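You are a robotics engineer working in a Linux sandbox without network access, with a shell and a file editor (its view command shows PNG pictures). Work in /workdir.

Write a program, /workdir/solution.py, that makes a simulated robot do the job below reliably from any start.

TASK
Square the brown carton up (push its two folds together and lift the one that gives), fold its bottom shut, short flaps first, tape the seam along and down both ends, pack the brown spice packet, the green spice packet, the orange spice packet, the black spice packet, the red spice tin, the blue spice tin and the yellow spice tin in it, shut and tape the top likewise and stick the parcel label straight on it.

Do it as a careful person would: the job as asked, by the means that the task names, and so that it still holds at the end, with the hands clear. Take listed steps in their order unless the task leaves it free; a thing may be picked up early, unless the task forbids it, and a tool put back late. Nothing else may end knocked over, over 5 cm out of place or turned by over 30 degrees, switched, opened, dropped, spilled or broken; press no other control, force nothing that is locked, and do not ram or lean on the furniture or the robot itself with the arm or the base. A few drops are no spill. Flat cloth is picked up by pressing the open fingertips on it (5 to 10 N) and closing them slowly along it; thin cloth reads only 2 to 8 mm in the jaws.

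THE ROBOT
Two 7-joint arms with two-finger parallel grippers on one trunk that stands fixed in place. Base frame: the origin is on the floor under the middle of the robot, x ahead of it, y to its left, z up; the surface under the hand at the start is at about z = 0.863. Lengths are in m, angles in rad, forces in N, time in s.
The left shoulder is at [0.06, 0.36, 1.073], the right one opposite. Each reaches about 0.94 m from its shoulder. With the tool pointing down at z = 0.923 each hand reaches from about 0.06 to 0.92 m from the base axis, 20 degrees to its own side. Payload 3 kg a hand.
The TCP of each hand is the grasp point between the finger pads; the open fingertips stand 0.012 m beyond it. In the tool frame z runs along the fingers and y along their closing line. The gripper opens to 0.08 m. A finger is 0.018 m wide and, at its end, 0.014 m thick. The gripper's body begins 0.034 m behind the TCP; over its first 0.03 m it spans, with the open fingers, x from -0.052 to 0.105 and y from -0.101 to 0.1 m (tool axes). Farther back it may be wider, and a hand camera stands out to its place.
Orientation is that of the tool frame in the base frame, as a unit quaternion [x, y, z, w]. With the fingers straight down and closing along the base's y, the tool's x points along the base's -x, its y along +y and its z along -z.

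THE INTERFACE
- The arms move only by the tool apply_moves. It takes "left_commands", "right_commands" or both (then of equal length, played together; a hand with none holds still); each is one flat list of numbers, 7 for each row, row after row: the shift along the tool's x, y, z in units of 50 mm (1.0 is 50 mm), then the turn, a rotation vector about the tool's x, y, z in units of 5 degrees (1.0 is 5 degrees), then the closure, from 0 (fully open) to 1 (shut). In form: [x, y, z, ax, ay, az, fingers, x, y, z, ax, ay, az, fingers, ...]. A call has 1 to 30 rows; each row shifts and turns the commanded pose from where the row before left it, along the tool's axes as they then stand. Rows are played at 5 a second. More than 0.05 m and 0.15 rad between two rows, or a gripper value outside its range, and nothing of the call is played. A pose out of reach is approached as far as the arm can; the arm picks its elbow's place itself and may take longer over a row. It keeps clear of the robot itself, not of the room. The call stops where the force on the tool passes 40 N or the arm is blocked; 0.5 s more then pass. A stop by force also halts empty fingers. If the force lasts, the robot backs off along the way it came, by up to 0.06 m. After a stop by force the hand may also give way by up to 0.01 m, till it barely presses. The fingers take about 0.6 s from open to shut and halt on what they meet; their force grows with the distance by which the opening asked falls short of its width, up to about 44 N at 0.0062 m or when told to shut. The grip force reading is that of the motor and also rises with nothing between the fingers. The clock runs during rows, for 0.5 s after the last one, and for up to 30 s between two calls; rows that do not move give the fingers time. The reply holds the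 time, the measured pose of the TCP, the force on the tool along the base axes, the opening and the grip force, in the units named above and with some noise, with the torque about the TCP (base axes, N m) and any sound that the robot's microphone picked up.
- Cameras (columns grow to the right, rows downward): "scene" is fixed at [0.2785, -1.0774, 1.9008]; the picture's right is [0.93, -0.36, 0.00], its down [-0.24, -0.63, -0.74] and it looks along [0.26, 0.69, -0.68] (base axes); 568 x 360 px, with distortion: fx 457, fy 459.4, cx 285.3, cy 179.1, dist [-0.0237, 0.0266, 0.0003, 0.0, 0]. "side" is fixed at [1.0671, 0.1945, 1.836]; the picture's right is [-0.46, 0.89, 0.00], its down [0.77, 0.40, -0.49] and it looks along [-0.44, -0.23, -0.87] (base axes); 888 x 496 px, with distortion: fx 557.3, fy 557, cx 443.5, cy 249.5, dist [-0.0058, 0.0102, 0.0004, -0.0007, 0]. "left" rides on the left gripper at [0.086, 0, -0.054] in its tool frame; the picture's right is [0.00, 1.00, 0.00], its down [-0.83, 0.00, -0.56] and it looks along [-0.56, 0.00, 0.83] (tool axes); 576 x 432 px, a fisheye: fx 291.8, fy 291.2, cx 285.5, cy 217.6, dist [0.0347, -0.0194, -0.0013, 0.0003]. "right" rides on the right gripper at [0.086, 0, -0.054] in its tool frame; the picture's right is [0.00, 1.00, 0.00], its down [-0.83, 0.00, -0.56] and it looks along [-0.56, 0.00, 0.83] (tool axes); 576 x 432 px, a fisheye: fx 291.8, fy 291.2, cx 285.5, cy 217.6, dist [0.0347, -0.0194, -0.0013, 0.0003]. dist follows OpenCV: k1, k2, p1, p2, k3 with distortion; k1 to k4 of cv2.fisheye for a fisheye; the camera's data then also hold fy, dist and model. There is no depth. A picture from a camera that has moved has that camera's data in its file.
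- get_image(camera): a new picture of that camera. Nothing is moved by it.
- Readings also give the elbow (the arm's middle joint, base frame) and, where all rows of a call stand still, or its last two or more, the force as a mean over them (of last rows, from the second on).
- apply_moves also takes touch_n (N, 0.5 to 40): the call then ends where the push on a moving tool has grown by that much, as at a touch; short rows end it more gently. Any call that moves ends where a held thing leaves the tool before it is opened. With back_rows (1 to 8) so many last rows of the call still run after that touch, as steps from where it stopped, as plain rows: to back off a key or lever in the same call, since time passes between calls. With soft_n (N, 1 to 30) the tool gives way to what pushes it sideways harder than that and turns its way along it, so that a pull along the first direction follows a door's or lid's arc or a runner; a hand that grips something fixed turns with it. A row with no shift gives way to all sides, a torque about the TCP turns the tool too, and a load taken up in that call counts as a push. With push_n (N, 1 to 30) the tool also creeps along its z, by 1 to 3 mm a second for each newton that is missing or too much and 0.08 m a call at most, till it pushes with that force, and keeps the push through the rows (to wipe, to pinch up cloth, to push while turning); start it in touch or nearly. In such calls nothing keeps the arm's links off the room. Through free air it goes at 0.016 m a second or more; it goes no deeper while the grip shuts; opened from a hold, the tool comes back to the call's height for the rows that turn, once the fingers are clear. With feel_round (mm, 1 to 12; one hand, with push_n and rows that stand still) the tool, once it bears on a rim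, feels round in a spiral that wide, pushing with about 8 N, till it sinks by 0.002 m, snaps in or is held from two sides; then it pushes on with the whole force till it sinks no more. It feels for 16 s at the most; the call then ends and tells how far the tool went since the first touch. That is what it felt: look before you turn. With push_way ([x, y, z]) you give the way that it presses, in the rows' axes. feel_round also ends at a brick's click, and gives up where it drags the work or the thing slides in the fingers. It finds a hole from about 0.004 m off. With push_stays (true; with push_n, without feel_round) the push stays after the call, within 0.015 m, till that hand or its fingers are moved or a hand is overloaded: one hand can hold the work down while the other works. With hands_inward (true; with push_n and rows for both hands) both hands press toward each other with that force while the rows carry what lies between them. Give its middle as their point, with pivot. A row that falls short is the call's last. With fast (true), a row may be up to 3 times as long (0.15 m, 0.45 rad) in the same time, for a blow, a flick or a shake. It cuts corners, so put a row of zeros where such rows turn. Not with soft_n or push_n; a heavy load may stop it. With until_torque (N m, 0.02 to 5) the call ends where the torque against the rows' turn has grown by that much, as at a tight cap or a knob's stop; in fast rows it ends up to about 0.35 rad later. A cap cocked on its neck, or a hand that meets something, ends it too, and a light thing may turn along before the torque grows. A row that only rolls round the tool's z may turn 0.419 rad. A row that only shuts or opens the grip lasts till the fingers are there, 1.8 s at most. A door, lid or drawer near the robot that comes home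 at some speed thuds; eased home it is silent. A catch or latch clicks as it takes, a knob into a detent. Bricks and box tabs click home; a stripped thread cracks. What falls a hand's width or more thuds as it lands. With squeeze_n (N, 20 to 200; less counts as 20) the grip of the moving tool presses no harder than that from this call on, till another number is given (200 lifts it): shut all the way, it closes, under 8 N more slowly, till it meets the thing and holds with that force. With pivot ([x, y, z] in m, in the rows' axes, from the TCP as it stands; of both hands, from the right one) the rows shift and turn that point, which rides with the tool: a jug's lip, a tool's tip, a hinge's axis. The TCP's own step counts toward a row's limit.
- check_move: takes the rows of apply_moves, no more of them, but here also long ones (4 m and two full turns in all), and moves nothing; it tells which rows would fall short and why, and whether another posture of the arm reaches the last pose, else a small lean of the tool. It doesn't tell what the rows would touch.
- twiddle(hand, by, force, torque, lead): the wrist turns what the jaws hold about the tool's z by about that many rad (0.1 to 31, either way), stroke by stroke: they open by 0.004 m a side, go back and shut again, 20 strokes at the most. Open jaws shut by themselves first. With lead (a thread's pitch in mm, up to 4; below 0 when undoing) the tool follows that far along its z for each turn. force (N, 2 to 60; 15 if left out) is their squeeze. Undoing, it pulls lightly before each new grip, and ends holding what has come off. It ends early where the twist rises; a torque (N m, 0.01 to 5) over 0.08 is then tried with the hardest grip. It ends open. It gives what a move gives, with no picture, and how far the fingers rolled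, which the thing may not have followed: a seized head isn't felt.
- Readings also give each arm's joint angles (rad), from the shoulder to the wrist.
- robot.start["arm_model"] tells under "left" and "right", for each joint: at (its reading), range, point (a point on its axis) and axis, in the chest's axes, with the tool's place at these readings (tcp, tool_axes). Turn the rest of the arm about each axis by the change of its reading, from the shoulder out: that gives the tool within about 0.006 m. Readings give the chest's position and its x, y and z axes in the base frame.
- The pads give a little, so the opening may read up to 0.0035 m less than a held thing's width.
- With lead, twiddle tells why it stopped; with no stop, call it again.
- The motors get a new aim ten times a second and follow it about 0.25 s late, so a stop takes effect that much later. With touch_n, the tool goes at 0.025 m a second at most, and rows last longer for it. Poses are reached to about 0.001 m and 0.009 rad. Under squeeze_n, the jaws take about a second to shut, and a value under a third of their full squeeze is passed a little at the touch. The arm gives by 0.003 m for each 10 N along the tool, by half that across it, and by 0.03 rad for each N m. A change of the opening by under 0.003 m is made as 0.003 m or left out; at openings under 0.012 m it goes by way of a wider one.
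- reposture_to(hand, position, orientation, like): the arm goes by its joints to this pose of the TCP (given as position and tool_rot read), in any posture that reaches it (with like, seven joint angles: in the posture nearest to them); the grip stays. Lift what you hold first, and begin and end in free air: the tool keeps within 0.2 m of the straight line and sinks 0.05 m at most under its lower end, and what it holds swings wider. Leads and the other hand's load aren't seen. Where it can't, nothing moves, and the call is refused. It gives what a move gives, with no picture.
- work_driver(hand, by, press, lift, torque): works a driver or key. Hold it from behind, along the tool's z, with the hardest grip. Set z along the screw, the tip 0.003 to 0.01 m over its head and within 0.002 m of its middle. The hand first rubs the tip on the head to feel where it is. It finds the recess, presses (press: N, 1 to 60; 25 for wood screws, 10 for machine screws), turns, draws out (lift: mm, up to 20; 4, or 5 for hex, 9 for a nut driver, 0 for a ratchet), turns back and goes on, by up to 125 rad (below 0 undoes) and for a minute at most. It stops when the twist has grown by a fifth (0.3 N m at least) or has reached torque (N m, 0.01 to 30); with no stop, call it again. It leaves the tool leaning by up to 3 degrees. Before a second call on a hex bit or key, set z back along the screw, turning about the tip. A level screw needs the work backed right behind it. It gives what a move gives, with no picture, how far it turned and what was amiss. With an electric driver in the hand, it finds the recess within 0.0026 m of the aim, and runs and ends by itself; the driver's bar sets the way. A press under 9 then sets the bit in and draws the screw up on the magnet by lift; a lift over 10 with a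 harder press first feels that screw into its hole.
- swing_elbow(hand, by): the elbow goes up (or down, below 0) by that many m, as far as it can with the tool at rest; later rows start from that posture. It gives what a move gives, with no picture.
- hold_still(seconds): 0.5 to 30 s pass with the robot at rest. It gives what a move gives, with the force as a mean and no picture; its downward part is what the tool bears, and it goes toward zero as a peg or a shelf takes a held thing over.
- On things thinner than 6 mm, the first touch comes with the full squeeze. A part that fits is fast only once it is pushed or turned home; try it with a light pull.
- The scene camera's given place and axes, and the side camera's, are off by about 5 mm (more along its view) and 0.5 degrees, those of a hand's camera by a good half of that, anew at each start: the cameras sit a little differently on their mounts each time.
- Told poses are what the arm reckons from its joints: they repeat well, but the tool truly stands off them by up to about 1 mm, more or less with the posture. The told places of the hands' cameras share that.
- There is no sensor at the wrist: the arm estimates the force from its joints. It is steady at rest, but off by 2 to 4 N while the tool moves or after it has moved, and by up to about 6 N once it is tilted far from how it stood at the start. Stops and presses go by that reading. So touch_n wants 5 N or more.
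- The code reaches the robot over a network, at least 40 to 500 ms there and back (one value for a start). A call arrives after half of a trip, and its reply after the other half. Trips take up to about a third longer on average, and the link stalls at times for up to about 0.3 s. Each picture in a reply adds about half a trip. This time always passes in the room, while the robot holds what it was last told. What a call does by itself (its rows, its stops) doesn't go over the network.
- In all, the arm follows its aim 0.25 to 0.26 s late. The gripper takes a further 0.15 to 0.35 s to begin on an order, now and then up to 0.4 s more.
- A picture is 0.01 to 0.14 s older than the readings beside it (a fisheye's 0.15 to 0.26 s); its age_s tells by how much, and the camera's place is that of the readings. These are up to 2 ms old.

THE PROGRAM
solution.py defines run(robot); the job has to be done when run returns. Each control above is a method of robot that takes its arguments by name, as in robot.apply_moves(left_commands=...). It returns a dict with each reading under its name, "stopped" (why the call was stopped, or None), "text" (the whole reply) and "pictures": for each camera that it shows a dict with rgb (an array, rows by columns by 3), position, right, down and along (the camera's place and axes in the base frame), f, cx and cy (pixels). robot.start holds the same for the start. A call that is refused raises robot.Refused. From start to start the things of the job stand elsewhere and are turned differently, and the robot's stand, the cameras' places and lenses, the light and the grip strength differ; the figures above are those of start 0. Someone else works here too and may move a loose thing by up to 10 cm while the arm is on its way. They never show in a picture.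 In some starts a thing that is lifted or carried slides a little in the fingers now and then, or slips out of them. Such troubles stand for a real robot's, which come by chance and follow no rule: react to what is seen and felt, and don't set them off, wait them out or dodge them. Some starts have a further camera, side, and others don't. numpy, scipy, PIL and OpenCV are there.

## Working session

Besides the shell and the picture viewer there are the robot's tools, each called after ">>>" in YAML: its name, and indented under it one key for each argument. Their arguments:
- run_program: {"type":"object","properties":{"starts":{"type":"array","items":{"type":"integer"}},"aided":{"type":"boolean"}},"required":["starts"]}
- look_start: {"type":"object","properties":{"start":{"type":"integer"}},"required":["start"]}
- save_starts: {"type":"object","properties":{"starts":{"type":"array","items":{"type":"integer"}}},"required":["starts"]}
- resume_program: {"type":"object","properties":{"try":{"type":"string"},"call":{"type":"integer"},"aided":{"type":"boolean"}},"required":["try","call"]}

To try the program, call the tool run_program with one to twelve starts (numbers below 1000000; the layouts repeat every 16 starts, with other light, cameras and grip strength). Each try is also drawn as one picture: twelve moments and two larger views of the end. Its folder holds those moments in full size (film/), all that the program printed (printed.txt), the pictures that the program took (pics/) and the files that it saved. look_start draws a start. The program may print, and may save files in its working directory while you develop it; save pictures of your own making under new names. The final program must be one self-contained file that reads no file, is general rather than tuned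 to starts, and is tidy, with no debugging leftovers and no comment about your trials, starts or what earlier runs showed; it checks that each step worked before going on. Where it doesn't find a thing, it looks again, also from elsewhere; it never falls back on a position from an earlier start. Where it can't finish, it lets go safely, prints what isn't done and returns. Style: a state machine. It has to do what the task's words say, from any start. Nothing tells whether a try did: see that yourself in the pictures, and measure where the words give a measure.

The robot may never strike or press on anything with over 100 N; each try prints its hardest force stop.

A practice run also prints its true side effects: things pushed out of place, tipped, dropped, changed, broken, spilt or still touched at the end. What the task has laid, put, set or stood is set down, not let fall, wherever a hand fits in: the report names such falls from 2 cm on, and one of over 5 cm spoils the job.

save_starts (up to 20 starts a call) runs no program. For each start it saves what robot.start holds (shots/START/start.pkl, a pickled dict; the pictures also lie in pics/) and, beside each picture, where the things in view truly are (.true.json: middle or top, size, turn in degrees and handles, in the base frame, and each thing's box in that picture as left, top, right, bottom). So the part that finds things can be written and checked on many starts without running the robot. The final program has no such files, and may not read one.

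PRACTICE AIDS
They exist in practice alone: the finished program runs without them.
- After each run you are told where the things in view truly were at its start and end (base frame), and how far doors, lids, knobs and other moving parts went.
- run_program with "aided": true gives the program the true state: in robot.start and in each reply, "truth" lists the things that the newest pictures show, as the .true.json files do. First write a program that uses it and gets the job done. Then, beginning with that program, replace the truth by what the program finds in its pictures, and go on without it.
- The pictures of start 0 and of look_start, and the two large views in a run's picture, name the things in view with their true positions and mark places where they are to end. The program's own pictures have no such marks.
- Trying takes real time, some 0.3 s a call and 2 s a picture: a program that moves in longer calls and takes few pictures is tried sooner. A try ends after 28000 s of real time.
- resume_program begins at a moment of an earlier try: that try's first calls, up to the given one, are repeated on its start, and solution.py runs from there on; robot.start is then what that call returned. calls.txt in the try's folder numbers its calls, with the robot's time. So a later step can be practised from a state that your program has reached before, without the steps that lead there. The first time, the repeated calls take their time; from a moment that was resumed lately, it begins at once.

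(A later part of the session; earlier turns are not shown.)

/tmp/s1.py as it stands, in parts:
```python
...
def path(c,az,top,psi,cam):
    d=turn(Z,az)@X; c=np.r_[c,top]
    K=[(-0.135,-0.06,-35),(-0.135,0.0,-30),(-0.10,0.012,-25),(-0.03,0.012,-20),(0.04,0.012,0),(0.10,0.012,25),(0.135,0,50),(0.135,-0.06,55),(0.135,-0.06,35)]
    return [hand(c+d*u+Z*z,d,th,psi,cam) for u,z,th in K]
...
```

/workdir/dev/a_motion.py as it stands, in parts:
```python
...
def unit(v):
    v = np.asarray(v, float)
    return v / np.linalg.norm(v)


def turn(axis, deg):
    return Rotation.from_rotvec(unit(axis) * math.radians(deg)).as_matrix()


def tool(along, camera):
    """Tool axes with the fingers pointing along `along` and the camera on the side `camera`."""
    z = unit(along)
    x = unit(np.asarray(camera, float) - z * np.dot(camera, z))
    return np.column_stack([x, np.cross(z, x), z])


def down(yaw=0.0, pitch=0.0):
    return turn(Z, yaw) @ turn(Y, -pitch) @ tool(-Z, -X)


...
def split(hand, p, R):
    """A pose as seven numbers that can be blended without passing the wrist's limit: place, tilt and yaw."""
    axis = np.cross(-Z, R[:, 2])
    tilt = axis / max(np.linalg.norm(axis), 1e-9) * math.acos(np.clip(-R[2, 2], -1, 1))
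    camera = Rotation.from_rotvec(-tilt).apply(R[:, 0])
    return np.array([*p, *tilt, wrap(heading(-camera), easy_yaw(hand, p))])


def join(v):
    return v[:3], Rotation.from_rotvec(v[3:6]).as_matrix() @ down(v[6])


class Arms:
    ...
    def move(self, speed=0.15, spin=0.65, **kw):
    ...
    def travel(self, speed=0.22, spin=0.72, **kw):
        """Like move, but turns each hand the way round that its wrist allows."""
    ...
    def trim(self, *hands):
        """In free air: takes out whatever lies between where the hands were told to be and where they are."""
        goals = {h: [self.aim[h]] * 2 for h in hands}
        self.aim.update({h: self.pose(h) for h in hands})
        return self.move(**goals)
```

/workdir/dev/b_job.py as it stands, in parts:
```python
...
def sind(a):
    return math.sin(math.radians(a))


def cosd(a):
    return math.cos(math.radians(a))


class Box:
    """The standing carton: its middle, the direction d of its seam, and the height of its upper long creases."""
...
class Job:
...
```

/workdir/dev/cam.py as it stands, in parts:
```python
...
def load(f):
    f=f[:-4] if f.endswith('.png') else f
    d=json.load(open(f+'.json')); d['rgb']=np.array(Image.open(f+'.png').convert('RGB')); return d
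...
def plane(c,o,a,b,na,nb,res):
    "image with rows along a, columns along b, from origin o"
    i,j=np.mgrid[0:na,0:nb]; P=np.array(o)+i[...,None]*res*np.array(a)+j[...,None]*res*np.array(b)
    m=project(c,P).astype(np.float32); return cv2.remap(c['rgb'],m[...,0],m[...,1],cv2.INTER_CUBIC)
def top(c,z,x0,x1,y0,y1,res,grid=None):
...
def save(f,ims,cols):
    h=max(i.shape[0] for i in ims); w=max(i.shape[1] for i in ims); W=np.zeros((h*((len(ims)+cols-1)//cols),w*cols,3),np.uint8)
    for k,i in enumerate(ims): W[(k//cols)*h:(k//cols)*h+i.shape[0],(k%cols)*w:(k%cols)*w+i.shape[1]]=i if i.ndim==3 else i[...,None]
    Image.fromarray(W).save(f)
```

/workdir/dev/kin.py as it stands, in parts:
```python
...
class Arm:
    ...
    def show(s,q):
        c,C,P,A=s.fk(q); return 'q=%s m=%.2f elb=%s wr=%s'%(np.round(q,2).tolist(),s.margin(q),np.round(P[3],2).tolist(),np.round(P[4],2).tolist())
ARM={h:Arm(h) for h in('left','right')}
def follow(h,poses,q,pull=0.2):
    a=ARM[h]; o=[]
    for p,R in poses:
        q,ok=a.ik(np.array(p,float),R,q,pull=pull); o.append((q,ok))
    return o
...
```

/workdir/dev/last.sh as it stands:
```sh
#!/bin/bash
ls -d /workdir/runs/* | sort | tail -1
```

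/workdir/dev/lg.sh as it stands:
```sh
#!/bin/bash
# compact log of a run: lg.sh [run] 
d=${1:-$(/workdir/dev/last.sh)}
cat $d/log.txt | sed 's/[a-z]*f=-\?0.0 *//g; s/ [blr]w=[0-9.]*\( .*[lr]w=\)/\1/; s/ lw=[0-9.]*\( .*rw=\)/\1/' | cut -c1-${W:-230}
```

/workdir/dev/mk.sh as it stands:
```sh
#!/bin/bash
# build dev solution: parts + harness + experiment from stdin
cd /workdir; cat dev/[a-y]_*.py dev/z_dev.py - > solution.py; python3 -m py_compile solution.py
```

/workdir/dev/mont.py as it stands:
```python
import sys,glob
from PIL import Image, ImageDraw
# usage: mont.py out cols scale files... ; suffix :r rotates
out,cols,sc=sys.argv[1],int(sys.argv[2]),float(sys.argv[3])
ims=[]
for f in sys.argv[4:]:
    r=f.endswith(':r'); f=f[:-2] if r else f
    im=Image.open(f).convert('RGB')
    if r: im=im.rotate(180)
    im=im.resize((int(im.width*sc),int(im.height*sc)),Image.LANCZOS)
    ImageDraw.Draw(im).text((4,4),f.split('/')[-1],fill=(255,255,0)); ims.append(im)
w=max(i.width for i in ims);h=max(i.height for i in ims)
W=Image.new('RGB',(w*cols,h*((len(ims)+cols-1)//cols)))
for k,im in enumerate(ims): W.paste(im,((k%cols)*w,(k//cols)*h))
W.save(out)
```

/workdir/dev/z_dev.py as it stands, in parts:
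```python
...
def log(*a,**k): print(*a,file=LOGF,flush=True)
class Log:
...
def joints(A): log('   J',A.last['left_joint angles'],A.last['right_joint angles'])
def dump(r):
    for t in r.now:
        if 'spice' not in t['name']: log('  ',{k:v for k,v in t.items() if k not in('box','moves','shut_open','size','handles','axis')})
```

View /workdir/v/m.png

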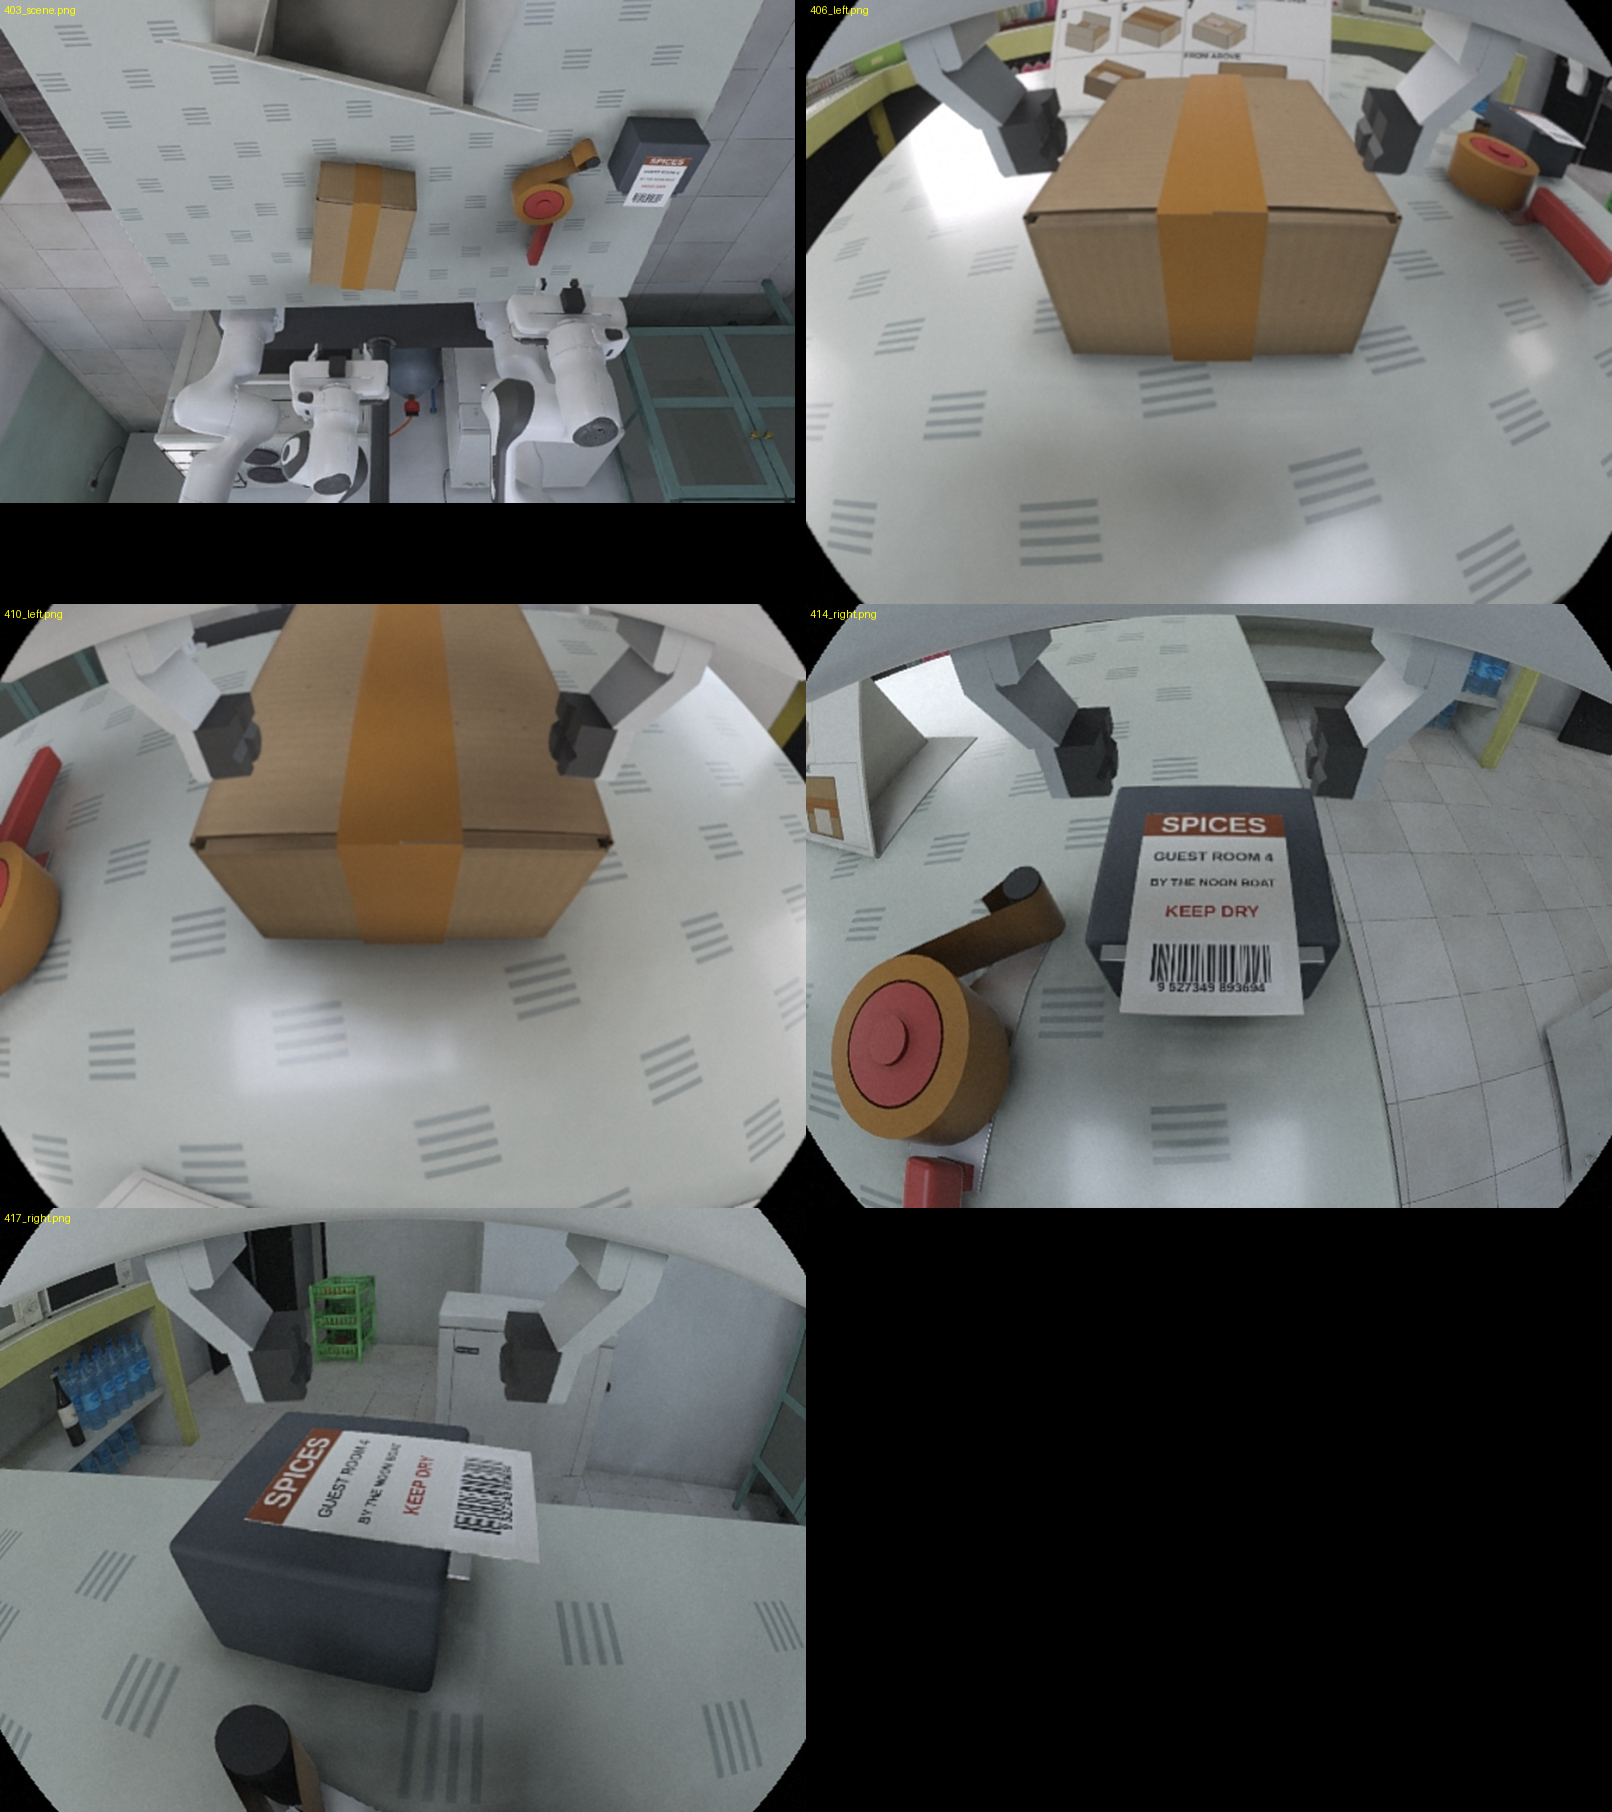

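```bash
cd /workdir; cat > /tmp/a.py <<'E'
import sys; sys.path.insert(0,'dev')
from cam import *
P='runs/039_start12/pics/'
a=load(P+'414_right.png'); b=load(P+'417_right.png')
i1=top(a,0.938,0.58,0.8,-0.6,-0.42,0.0003,0.01)
i2=top(b,0.938,0.58,0.8,-0.6,-0.42,0.0003,0.01)
i3=plane(b,[0.8,-0.465,0.99],[0,0,-1],[-1,0,0],450,730,0.0003)
save('v/m.png',[i1,i2,i3],3)
E
python3 /tmp/a.py
```

```text
(no output)
```

View /workdir/v/m.png

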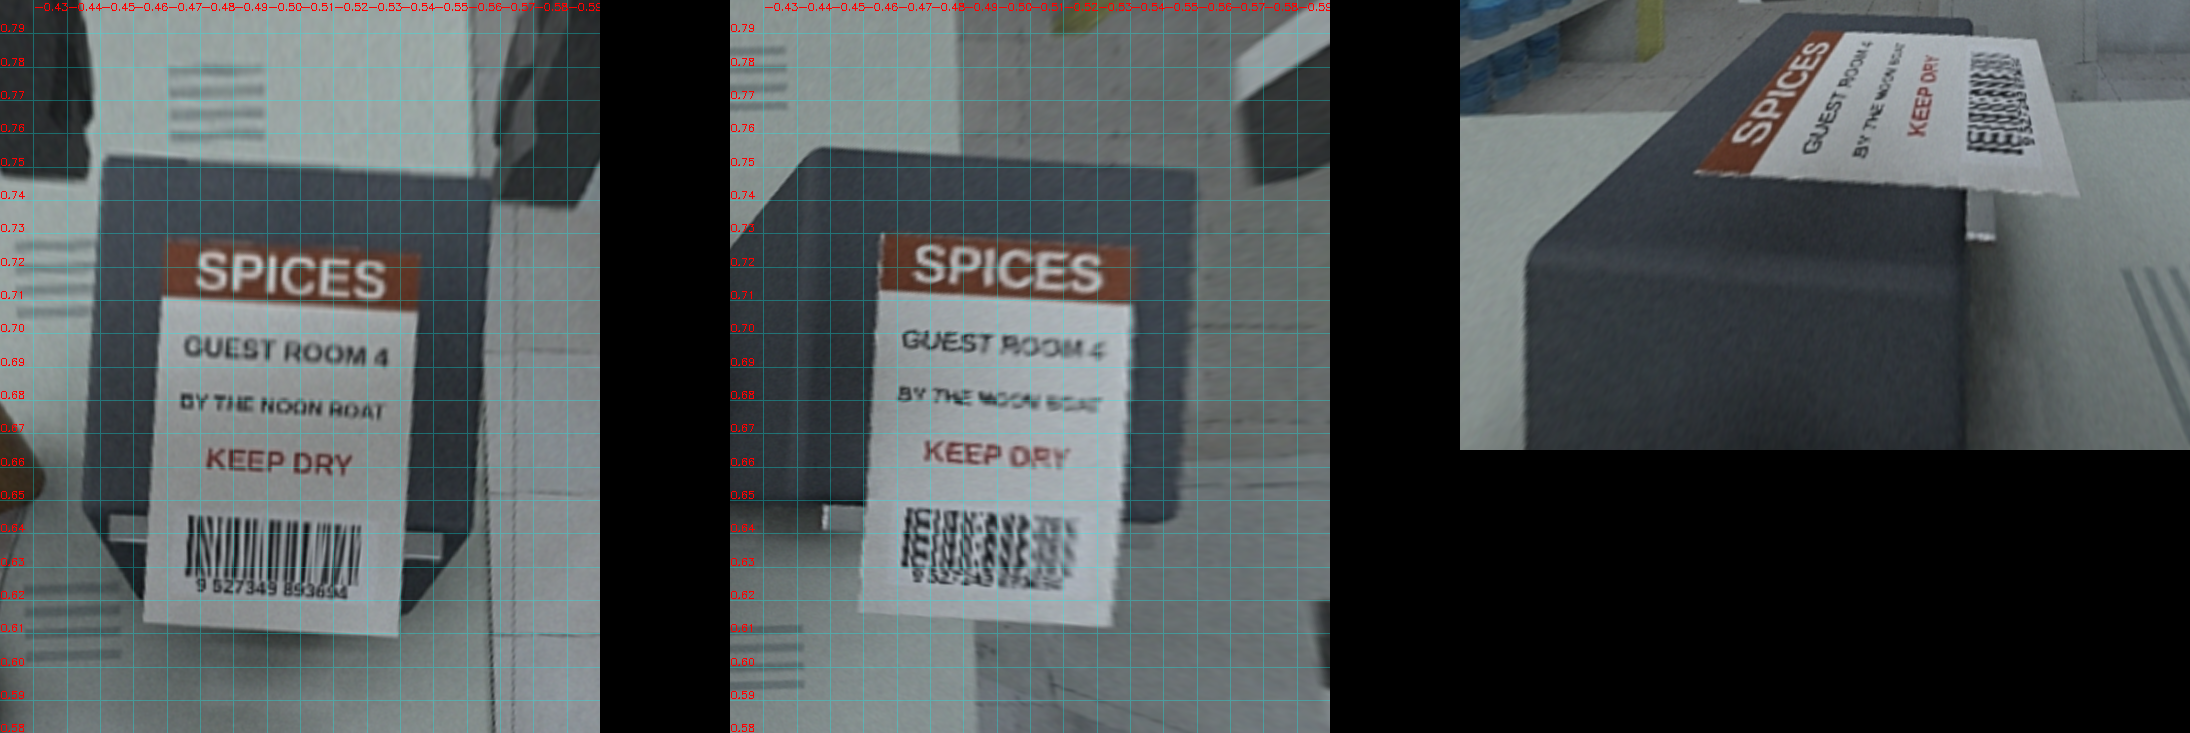

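```bash
cd /workdir
cat >> dev/z_dev.py <<'E'
def look(r,A,hand,eye,at,shoot=True):
    eye,at=np.array(eye,float),np.array(at,float); a=unit(at-eye)
    side=unit(np.cross(a,Z))
    for y in (side,-side):
        dn=np.cross(a,y)
        z=0.83*a-0.56*dn; x=np.cross(y,z)
        if z[2]<a[2]+1e-6: break
    R=tool(z,x); p=eye-R@[0.086,0,-0.054]
    A.travel(**{hand:[(p,R)]})
    if shoot: return r.get_image(camera=hand)
E
cat > /tmp/a.py <<'E'
import sys; sys.path.insert(0,'dev')
exec(open('dev/a_motion.py').read()); exec(open('dev/b_job.py').read())
from kin import *
q0=np.array(ARM['right'].at)
for side in (1,-1):
  for pitch in (30,40,50):
    print('cam side',side,'pitch',pitch)
    for p,az in (([0.61,-0.5,0.945],-3),([0.6,-0.62,0.945],-16),([0.73,-0.55,0.945],11),([0.73,-0.62,0.945],-16),([0.47,-0.02,0.98],-10),([0.47,0.05,0.98],-10)):
        f=turn(Z,az)@X; R=tool(f*cosd(pitch)-Z*sind(pitch),side*np.cross(Z,f))
        a=split('right',np.array([0.55,-0.4,1.15]),down()); b=split('right',np.array(p),R)
        o=follow('right',[join(a+(b-a)*t) for t in np.linspace(0,1,20)],q0)
        print('  ',p,az,o[-1][1],ARM['right'].show(o[-1][0]))
E
python3 /tmp/a.py
```

```text
cam side 1 pitch 30
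   [0.61, -0.5, 0.945] -3 True q=[0.81, 0.27, -1.05, 2.38, 2.6, 0.52, -0.96] m=0.26 elb=[0.2, -0.32, 1.37] wr=[0.47, -0.44, 1.11]
   [0.6, -0.62, 0.945] -16 True q=[0.61, 0.42, -1.05, 2.28, 2.58, 0.53, -0.81] m=0.28 elb=[0.24, -0.32, 1.35] wr=[0.47, -0.52, 1.1]
   [0.73, -0.55, 0.945] 11 True q=[-0.17, 0.45, -0.14, 1.94, 2.05, 0.52, -0.75] m=0.81 elb=[0.27, -0.41, 1.32] wr=[0.57, -0.52, 1.1]
   [0.73, -0.62, 0.945] -16 False q=[-0.91, 0.73, 0.66, 2.05, 0.21, -0.58, 0.97] m=0.00 elb=[0.26, -0.53, 1.26] wr=[0.54, -0.51, 0.99]
   [0.47, -0.02, 0.98] -10 True q=[0.56, 0.03, 0.32, 2.44, -1.61, 0.86, -2.37] m=0.59 elb=[0.12, -0.29, 1.39] wr=[0.31, -0.06, 1.14]
   [0.47, 0.05, 0.98] -10 True q=[0.64, 0.18, 0.35, 2.26, -1.53, 0.97, -2.42] m=0.78 elb=[0.15, -0.26, 1.37] wr=[0.31, 0.01, 1.13]
cam side 1 pitch 40
   [0.61, -0.5, 0.945] -3 True q=[0.32, 0.19, -0.51, 2.28, 2.4, 0.24, -0.86] m=0.46 elb=[0.2, -0.36, 1.37] wr=[0.5, -0.44, 1.13]
   [0.6, -0.62, 0.945] -16 True q=[-0.0, 0.27, -0.39, 2.16, 2.39, 0.2, -0.81] m=0.47 elb=[0.22, -0.39, 1.36] wr=[0.5, -0.53, 1.13]
   [0.73, -0.55, 0.945] 11 True q=[-0.2, 0.45, -0.06, 1.92, 1.71, 0.36, -0.43] m=0.94 elb=[0.27, -0.41, 1.32] wr=[0.58, -0.5, 1.11]
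   [0.73, -0.62, 0.945] -16 True q=[-0.83, 0.64, 0.63, 1.99, 0.66, -0.36, 0.65] m=0.22 elb=[0.26, -0.51, 1.29] wr=[0.56, -0.5, 1.04]
   [0.47, -0.02, 0.98] -10 True q=[0.64, 0.01, 0.18, 2.43, -1.42, 0.71, -2.56] m=0.61 elb=[0.12, -0.3, 1.39] wr=[0.33, -0.07, 1.15]
   [0.47, 0.05, 0.98] -10 True q=[0.7, 0.15, 0.24, 2.25, -1.34, 0.81, -2.59] m=0.79 elb=[0.14, -0.26, 1.37] wr=[0.33, -0.0, 1.15]
cam side 1 pitch 50
   [0.61, -0.5, 0.945] -3 True q=[-0.03, 0.19, -0.08, 2.27, 1.86, 0.06, -0.33] m=0.63 elb=[0.2, -0.37, 1.37] wr=[0.5, -0.41, 1.12]
   [0.6, -0.62, 0.945] -16 True q=[-0.41, 0.26, 0.1, 2.18, 1.74, -0.0, -0.21] m=0.57 elb=[0.21, -0.42, 1.36] wr=[0.51, -0.5, 1.12]
   [0.73, -0.55, 0.945] 11 True q=[-0.19, 0.45, -0.06, 1.93, 1.23, 0.31, 0.03] m=0.89 elb=[0.27, -0.41, 1.32] wr=[0.58, -0.49, 1.1]
   [0.73, -0.62, 0.945] -16 True q=[-0.31, 0.51, 0.03, 1.94, 0.79, -0.01, 0.77] m=0.57 elb=[0.28, -0.43, 1.31] wr=[0.57, -0.51, 1.06]
   [0.47, -0.02, 0.98] -10 True q=[0.73, -0.0, 0.04, 2.42, -1.16, 0.6, -2.81] m=0.62 elb=[0.12, -0.3, 1.39] wr=[0.35, -0.08, 1.16]
   [0.47, 0.05, 0.98] -10 True q=[0.74, 0.13, 0.14, 2.24, -1.09, 0.71, -2.81] m=0.80 elb=[0.14, -0.27, 1.38] wr=[0.35, -0.01, 1.16]
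cam side -1 pitch 30
   [0.61, -0.5, 0.945] -3 False q=[1.86, -0.62, -2.14, 2.6, 0.01, -0.58, -2.17] m=0.00 elb=[0.19, -0.55, 1.3] wr=[0.39, -0.44, 0.99]
   [0.6, -0.62, 0.945] -16 False q=[1.81, -0.61, -2.25, 2.49, 0.03, -0.58, -2.12] m=0.00 elb=[0.17, -0.56, 1.3] wr=[0.4, -0.51, 0.98]
   [0.73, -0.55, 0.945] 11 True q=[0.55, 0.69, -0.97, 2.0, 2.2, 0.85, -3.65] m=0.00 elb=[0.3, -0.29, 1.29] wr=[0.56, -0.5, 1.09]
   [0.73, -0.62, 0.945] -16 True q=[-0.75, 0.67, 0.42, 2.06, 0.04, -0.58, -1.89] m=0.00 elb=[0.27, -0.51, 1.27] wr=[0.53, -0.53, 0.98]
   [0.47, -0.02, 0.98] -10 True q=[0.02, 0.05, 0.87, 2.44, -1.62, 0.88, 0.77] m=0.59 elb=[0.13, -0.3, 1.39] wr=[0.31, -0.06, 1.14]
   [0.47, 0.05, 0.98] -10 True q=[0.23, 0.23, 0.78, 2.26, -1.59, 1.05, 0.72] m=0.78 elb=[0.17, -0.27, 1.37] wr=[0.31, 0.01, 1.13]
cam side -1 pitch 40
   [0.61, -0.5, 0.945] -3 True q=[1.22, 0.88, -1.45, 2.42, 2.26, 0.78, -3.3] m=0.35 elb=[0.22, -0.15, 1.27] wr=[0.46, -0.41, 1.09]
   [0.6, -0.62, 0.945] -16 True q=[0.87, 0.73, -1.31, 2.29, 2.23, 0.62, -3.36] m=0.29 elb=[0.27, -0.24, 1.29] wr=[0.48, -0.5, 1.09]
   [0.73, -0.55, 0.945] 11 True q=[-0.16, 0.45, -0.11, 1.92, 1.72, 0.38, -3.56] m=0.09 elb=[0.27, -0.4, 1.32] wr=[0.58, -0.5, 1.11]
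   [0.73, -0.62, 0.945] -16 True q=[-0.71, 0.59, 0.42, 2.04, 0.28, -0.33, -2.06] m=0.24 elb=[0.26, -0.49, 1.29] wr=[0.54, -0.52, 1.02]
   [0.47, -0.02, 0.98] -10 True q=[0.15, 0.01, 0.66, 2.43, -1.42, 0.71, 0.58] m=0.61 elb=[0.12, -0.3, 1.39] wr=[0.33, -0.07, 1.15]
   [0.47, 0.05, 0.98] -10 True q=[0.32, 0.18, 0.63, 2.25, -1.38, 0.87, 0.56] m=0.79 elb=[0.16, -0.28, 1.37] wr=[0.33, -0.0, 1.15]
cam side -1 pitch 50
   [0.61, -0.5, 0.945] -3 True q=[0.3, 0.2, -0.43, 2.29, 1.84, 0.11, -3.41] m=0.23 elb=[0.2, -0.35, 1.37] wr=[0.5, -0.41, 1.12]
   [0.6, -0.62, 0.945] -16 True q=[-0.2, 0.26, -0.11, 2.19, 1.74, 0.04, -3.32] m=0.33 elb=[0.22, -0.4, 1.36] wr=[0.51, -0.5, 1.11]
   [0.73, -0.55, 0.945] 11 True q=[-0.34, 0.45, 0.11, 1.94, 1.14, 0.26, -3.07] m=0.58 elb=[0.26, -0.42, 1.32] wr=[0.58, -0.49, 1.1]
   [0.73, -0.62, 0.945] -16 True q=[-0.45, 0.51, 0.14, 1.99, 0.41, -0.05, -2.06] m=0.52 elb=[0.27, -0.45, 1.31] wr=[0.56, -0.53, 1.05]
   [0.47, -0.02, 0.98] -10 True q=[0.28, -0.0, 0.49, 2.42, -1.16, 0.6, 0.33] m=0.62 elb=[0.12, -0.3, 1.39] wr=[0.35, -0.08, 1.16]
   [0.47, 0.05, 0.98] -10 True q=[0.41, 0.15, 0.49, 2.24, -1.14, 0.75, 0.35] m=0.80 elb=[0.15, -0.28, 1.37] wr=[0.35, -0.01, 1.16]
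```

```bash
cd /workdir; tail -2 runs/039_start12/calls.txt
dev/mk.sh <<'E'
def lab(tip,f,pitch):
    R=tool(f*cosd(pitch)-Z*sind(pitch),np.cross(Z,f)); return tip-0.012*R[:,2],R
def run(robot):
    r=Log(robot); j=Job(r); A=j.arms
    f=turn(Z,-3)@X; c=np.array([0.671,-0.505,0.938]); tip=c-(0.057-0.013)*f
    A.travel(right=[([0.6,-0.45,1.12],down()),(*lab(tip-0.04*f+0.06*Z,f,45),0.04),lab(tip-0.04*f,f,45)]); joints(A)
    look(r,A,'left',[0.6,-0.16,1.1],[0.65,-0.5,0.95],False); joints(A)
    A.trim('right')
    A.move(right=[lab(tip,f,45)],speed=0.05)
    r.get_image(camera='right'); r.get_image(camera='left')
    A.move(right=[(None,None,0.0)]*5)
    r.get_image(camera='right'); dump(r)
    A.move(right=[lab(tip+0.015*Z,f,45)],speed=0.03)
    r.get_image(camera='right')
    A.move(right=[lab(tip+0.04*Z,f,45)],speed=0.03)
    r.get_image(camera='right')
    A.move(right=[lab(tip+0.12*Z,f,45)],speed=0.05)
    r.hold_still(seconds=1)
    r.get_image(camera='right'); r.get_image(camera='left'); dump(r)
E
```

```text
347 690.2 s hold_still
348 690.3 s get_image
```

>>> resume_program:
  try: "runs/039_start12"
  call: 348
  aided: true

```text
start 12: the program ran to its end; ended at 712 s after 16 calls; force stops 0; side effects: parcel label is still touched; picture: runs/040_start12/film.png
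truly, at the start (base frame, m): brown carton middle [0.602, 0.064, 0.865], turned -101.0 degrees; spice packet middle [0.744, 0.444, 0.882], turned 120.0 degrees; brown carton inside top [0.558, 0.072, 0.951], turned -101.0 degrees; spice packet middle [0.47, 0.273, 0.882], turned -100.0 degrees; spice packet middle [0.468, 0.425, 0.882], turned 10.0 degrees; spice packet middle [0.712, 0.275, 0.882], turned -146.0 degrees; spice tin middle [0.392, 0.135, 0.882], turned -170.0 degrees; spice tin middle [0.362, 0.234, 0.882], turned -122.0 degrees; spice tin middle [0.604, 0.298, 0.882], turned -111.0 degrees; parcel label middle [0.671, -0.505, 0.938], turned -93.0 degrees; brown carton back top flap middle [0.663, -0.12, 0.875], turned to 0.0 degrees (shut 90.0, open 0.0); brown carton back wall middle [0.571, -0.103, 0.875], turned to 178.0 degrees (shut 90.0, open 0.0); brown carton right top flap middle [0.653, -0.154, 0.868], turned to -0.0 degrees (shut 90.0, open 0.0); brown carton front top flap middle [0.694, 0.047, 0.865], turned to 0.0 degrees (shut 90.0, open 0.0); brown carton back bottom flap middle [0.479, -0.086, 0.875], turned to 0.0 degrees (shut 90.0, open 0.0); brown carton left top flap middle [0.697, 0.082, 0.872], turned to 0.0 degrees (shut 90.0, open 0.0)
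truly, at the end (base frame, m): brown carton middle [0.522, -0.067, 0.915], turned 170.0 degrees; parcel label middle [0.654, -0.504, 1.019], turned -93.0 degrees; label feeder middle [0.697, -0.506, 0.9], turned -93.0 degrees; red tape gun middle [0.563, -0.335, 0.892], turned -3.0 degrees; brown carton front top flap middle [0.529, -0.025, 0.966], turned to 90.2 degrees (shut 90.0, open 0.0); brown carton left top flap middle [0.613, 0.004, 0.962], turned to 90.0 degrees (shut 90.0, open 0.0); brown carton left wall middle [0.656, -0.003, 0.915], turned to 89.2 degrees (shut 90.0, open 0.0); brown carton back top flap middle [0.543, 0.062, 0.966], turned to 90.3 degrees (shut 90.0, open 0.0); brown carton right top flap middle [0.459, 0.033, 0.962], turned to 90.0 degrees (shut 90.0, open 0.0); brown carton right wall middle [0.416, 0.04, 0.915], turned to 89.2 degrees (shut 90.0, open 0.0); brown carton back wall middle [0.55, 0.104, 0.915], turned to 90.8 degrees (shut 90.0, open 0.0); carton leaflet middle [0.932, -0.008, 0.996], turned -106.0 degrees
truly, parts that move: brown carton back top flap turns from 90 (shut) to 0 (open) degrees: 0 at the start, 0 to 90.3 on the way, 90.3 at the end; brown carton back wall turns from 90 (shut) to 0 (open) degrees: 178 at the start, 90.8 to 178 on the way, 90.8 at the end; brown carton right top flap turns from 90 (shut) to 0 (open) degrees: -0 at the start, -0 to 90 on the way, 90 at the end; brown carton front top flap turns from 90 (shut) to 0 (open) degrees: 0 at the start, 0 to 90.2 on the way, 90.2 at the end; brown carton back bottom flap turns from 90 (shut) to 0 (open) degrees: 0 at the start, 0 to 0 on the way, 0 at the end; brown carton left top flap turns from 90 (shut) to 0 (open) degrees: 0 at the start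, 0 to 90 on the way, 90 at the end; brown carton right wall turns from 90 (shut) to 0 (open) degrees: 89.2 at the start, 89.2 to 89.2 on the way, 89.2 at the end; brown carton front bottom flap turns from 90 (shut) to 0 (open) degrees: 90 at the start, 90 to 90 on the way, 90 at the end
```

```bash
cd /workdir; P=$(dev/last.sh)/pics; python3 dev/mont.py v/m.png 3 1.0 $(for f in $P/*left.png $P/*right.png; do echo $f:r; done); W=200 dev/lg.sh | grep -v "brown carton" | sed 's/ C(.*t90//; s/[a-z]*=[-0-9.]* *//g'
```

```text
#1  t696 R(0.5776,-0.5006,0.9467) F(1.0,-0.2,-0.7) o0.0399 
   J [0.276, -0.367, -0.126, 2.25, -0.042, 1.257, 0.171] [-0.492, 0.117, 0.307, 2.314, 2.386, 0.096, -0.939]
#2  t700 L(0.6162,-0.2596,1.0989) F(0.0,-1.5,-0.4) o0.0794 
   J [0.646, 0.737, 0.225, 1.094, 0.232, 0.88, -0.75] [-0.494, 0.119, 0.312, 2.313, 2.374, 0.094, -0.927]
#3  t701 R(0.5779,-0.5011,0.9460) F(-1.0,1.4,0.1) o0.0399 
#4  t702 R(0.6179,-0.5028,0.9459) F(0.9,0.7,0.1) o0.0399 
#5 img right 
#6 img left 
#7  t705 R(0.6174,-0.5027,0.9532) F(-3.5,2.0,13.7) o0.0049 
#8 img right 
   {'name': 'parcel label', 'centre': [0.672, -0.505, 0.944], 'yaw': -93.0, 'tilt': 0, 'foot_top_z': [0.938, 0.951]}
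   {'name': 'label feeder', 'centre': [0.697, -0.506, 0.9], 'yaw': -93.0, 'tilt': 0, 'foot_top_z': [0.863, 0.938]}
   {'name': 'red tape gun', 'centre': [0.563, -0.335, 0.892], 'yaw': -3.0, 'tilt': 0, 'foot_top_z': [0.863, 0.921]}
   {'name': 'carton leaflet', 'centre': [0.932, -0.008, 0.996], 'yaw': -106.0, 'tilt': 0, 'foot_top_z': [0.863, 1.128]}
#9  t706 R(0.6199,-0.5030,0.9650) F(5.9,1.3,5.1) o0.0003 
#10 img right 
#11  t708 R(0.6182,-0.5029,0.9856) F(1.9,2.8,-2.2) o0.0003 
#12 img right 
#13  t710 R(0.6185,-0.5031,1.0655) F(0.5,0.4,-1.6) o0.0003 
#14 hold_still t711 L(0.6168,-0.2595,1.0983) F(0.1,-1.7,-0.9) o0.0794 R(0.6186,-0.5028,1.0660) F(0.0,0.9,-1.0) o0.0003 
#15 img right 
#16 img left 
   {'name': 'parcel label', 'centre': [0.654, -0.504, 1.019], 'yaw': -93.0, 'tilt': 56, 'foot_top_z': [0.974, 1.064]}
   {'name': 'label feeder', 'centre': [0.697, -0.506, 0.9], 'yaw': -93.0, 'tilt': 0, 'foot_top_z': [0.863, 0.938]}
   {'name': 'red tape gun', 'centre': [0.563, -0.335, 0.892], 'yaw': -3.0, 'tilt': 0, 'foot_top_z': [0.863, 0.921]}
   {'name': 'carton leaflet', 'centre': [0.932, -0.008, 0.996], 'yaw': -106.0, 'tilt': 0, 'foot_top_z': [0.863, 1.128]}
```

View /workdir/v/m.png

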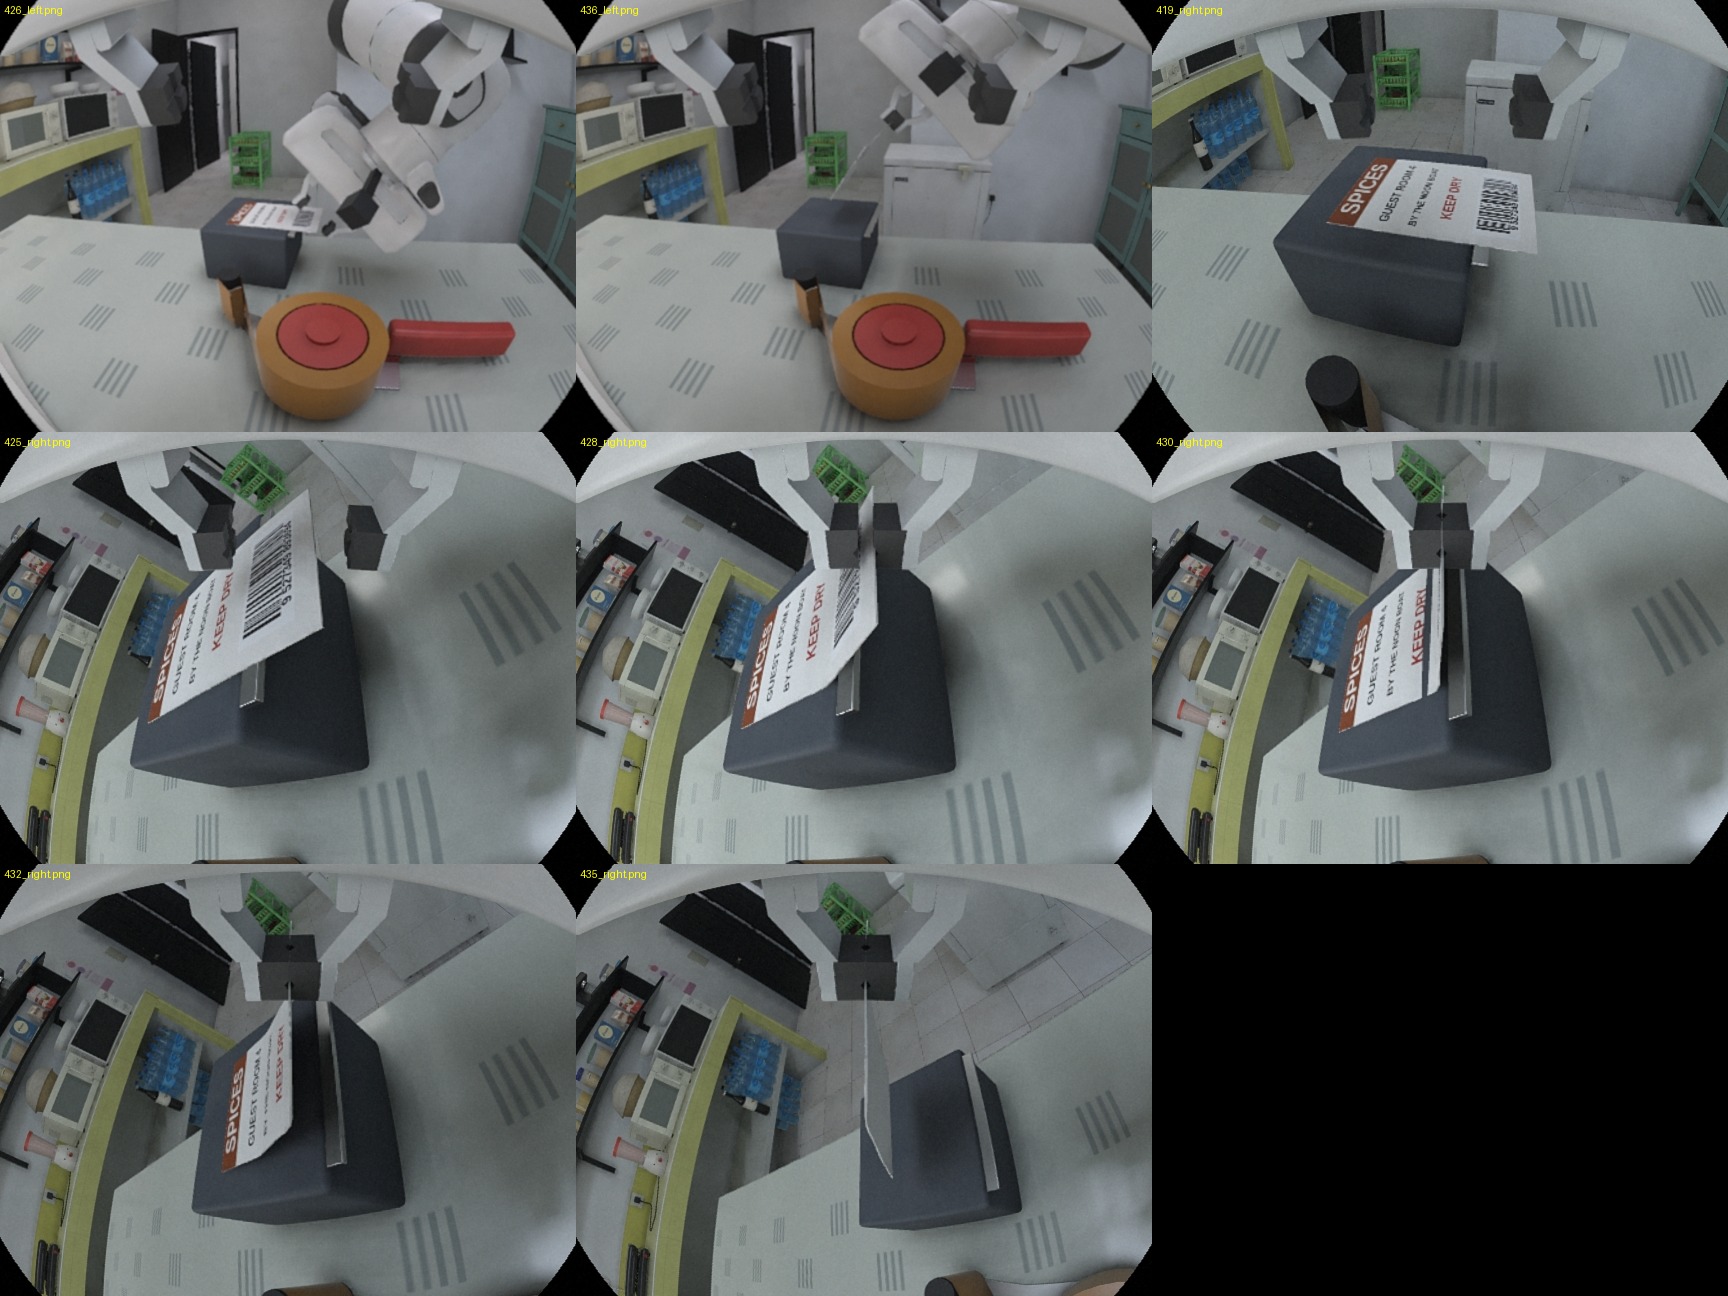

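```bash
cd /workdir; tail -1 runs/040_start12/calls.txt
dev/mk.sh <<'E'
def lab(tip,f,pitch):
    R=tool(f*cosd(pitch)-Z*sind(pitch),np.cross(Z,f)); return tip-0.012*R[:,2],R
def dl(r): log('   ',r.truth['parcel label'])
def run(robot):
    r=Log(robot); j=Job(r); A=j.arms
    A.grip['right']=1.0
    box=Box((0.537,0.018),170.3,0.105); f=-box.d
    F=box.at(-0.052,-0.04,0)
    look(r,A,'left',[0.6,0.3,1.09],[0.53,0,0.97],False)
    A.travel(right=[lab(np.array([0.58,-0.4,1.13]),X,45),lab(F-0.059*f+0.14*Z,f,45)],speed=0.15); joints(A)
    A.trim('right')
    r.get_image(camera='left'); dl(r)
    A.move(right=[lab(F-0.059*f+0.083*Z,f,45)],speed=0.04)
    r.get_image(camera='left'); dl(r)
    A.move(right=[lab(F-0.078*f+0.06*Z,f,45),lab(F-0.087*f+0.042*Z,f,45)],speed=0.03)
    r.get_image(camera='left'); dl(r)
    A.move(right=[lab(F-0.0915*f+0.028*Z,f,48),lab(F-0.092*f+0.019*Z,f,50)],speed=0.02)
    r.get_image(camera='left'); r.get_image(camera='right'); dl(r)
    A.move(right=[(None,None,0.014)]*4)
    r.get_image(camera='right'); dl(r)
    A.move(right=[lab(F-0.12*f+0.03*Z,f,50)],speed=0.03)
    r.get_image(camera='right'); dl(r)
    A.move(right=[lab(F-0.15*f+0.07*Z,f,50)],speed=0.05)
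    r.get_image(camera='left'); dl(r)
E
```

```text
364 711.6 s get_image
```

>>> resume_program:
  try: "runs/040_start12"
  call: 364
  aided: true

```text
start 12: the program ran to its end; ended at 741 s after 18 calls; force stops 0; side effects: none; picture: runs/041_start12/film.png
truly, at the start (base frame, m): brown carton middle [0.602, 0.064, 0.865], turned -101.0 degrees; spice packet middle [0.744, 0.444, 0.882], turned 120.0 degrees; brown carton inside top [0.558, 0.072, 0.951], turned -101.0 degrees; spice packet middle [0.47, 0.273, 0.882], turned -100.0 degrees; spice packet middle [0.468, 0.425, 0.882], turned 10.0 degrees; spice packet middle [0.712, 0.275, 0.882], turned -146.0 degrees; spice tin middle [0.392, 0.135, 0.882], turned -170.0 degrees; spice tin middle [0.362, 0.234, 0.882], turned -122.0 degrees; spice tin middle [0.604, 0.298, 0.882], turned -111.0 degrees; parcel label middle [0.671, -0.505, 0.938], turned -93.0 degrees; brown carton back top flap middle [0.663, -0.12, 0.875], turned to 0.0 degrees (shut 90.0, open 0.0); brown carton back wall middle [0.571, -0.103, 0.875], turned to 178.0 degrees (shut 90.0, open 0.0); brown carton right top flap middle [0.653, -0.154, 0.868], turned to -0.0 degrees (shut 90.0, open 0.0); brown carton front top flap middle [0.694, 0.047, 0.865], turned to 0.0 degrees (shut 90.0, open 0.0); brown carton back bottom flap middle [0.479, -0.086, 0.875], turned to 0.0 degrees (shut 90.0, open 0.0); brown carton left top flap middle [0.697, 0.082, 0.872], turned to 0.0 degrees (shut 90.0, open 0.0)
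truly, at the end (base frame, m): brown carton middle [0.52, -0.067, 0.915], turned 170.0 degrees; parcel label middle [0.529, -0.02, 0.968], turned -100.0 degrees; brown carton right top flap middle [0.457, 0.033, 0.962], turned to 90.0 degrees (shut 90.0, open 0.0); brown carton front top flap middle [0.528, -0.025, 0.966], turned to 90.2 degrees (shut 90.0, open 0.0); brown carton right wall middle [0.415, 0.041, 0.915], turned to 89.2 degrees (shut 90.0, open 0.0); brown carton back top flap middle [0.541, 0.061, 0.966], turned to 90.2 degrees (shut 90.0, open 0.0); brown carton left top flap middle [0.612, 0.004, 0.962], turned to 90.0 degrees (shut 90.0, open 0.0); brown carton back wall middle [0.549, 0.104, 0.915], turned to 90.8 degrees (shut 90.0, open 0.0); brown carton back bottom flap middle [0.541, 0.061, 0.865], turned to 90.0 degrees (shut 90.0, open 0.0); brown carton left wall middle [0.654, -0.004, 0.915], turned to 89.2 degrees (shut 90.0, open 0.0); red tape gun middle [0.563, -0.335, 0.892], turned -3.0 degrees; carton leaflet middle [0.932, -0.008, 0.996], turned -106.0 degrees
truly, parts that move: brown carton back top flap turns from 90 (shut) to 0 (open) degrees: 0 at the start, 0 to 90.3 on the way, 90.2 at the end; brown carton back wall turns from 90 (shut) to 0 (open) degrees: 178 at the start, 90.8 to 178 on the way, 90.8 at the end; brown carton right top flap turns from 90 (shut) to 0 (open) degrees: -0 at the start, -0 to 90 on the way, 90 at the end; brown carton front top flap turns from 90 (shut) to 0 (open) degrees: 0 at the start, 0 to 90.2 on the way, 90.2 at the end; brown carton back bottom flap turns from 90 (shut) to 0 (open) degrees: 0 at the start, 0 to 90 on the way, 90 at the end; brown carton left top flap turns from 90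 (shut) to 0 (open) degrees: 0 at the start, 0 to 90 on the way, 90 at the end; brown carton right wall turns from 90 (shut) to 0 (open) degrees: 89.2 at the start, 89.2 to 89.2 on the way, 89.2 at the end; brown carton left wall turns from 90 (shut) to 0 (open) degrees: 89.2 at the start, 89.2 to 89.2 on the way, 89.2 at the end
```

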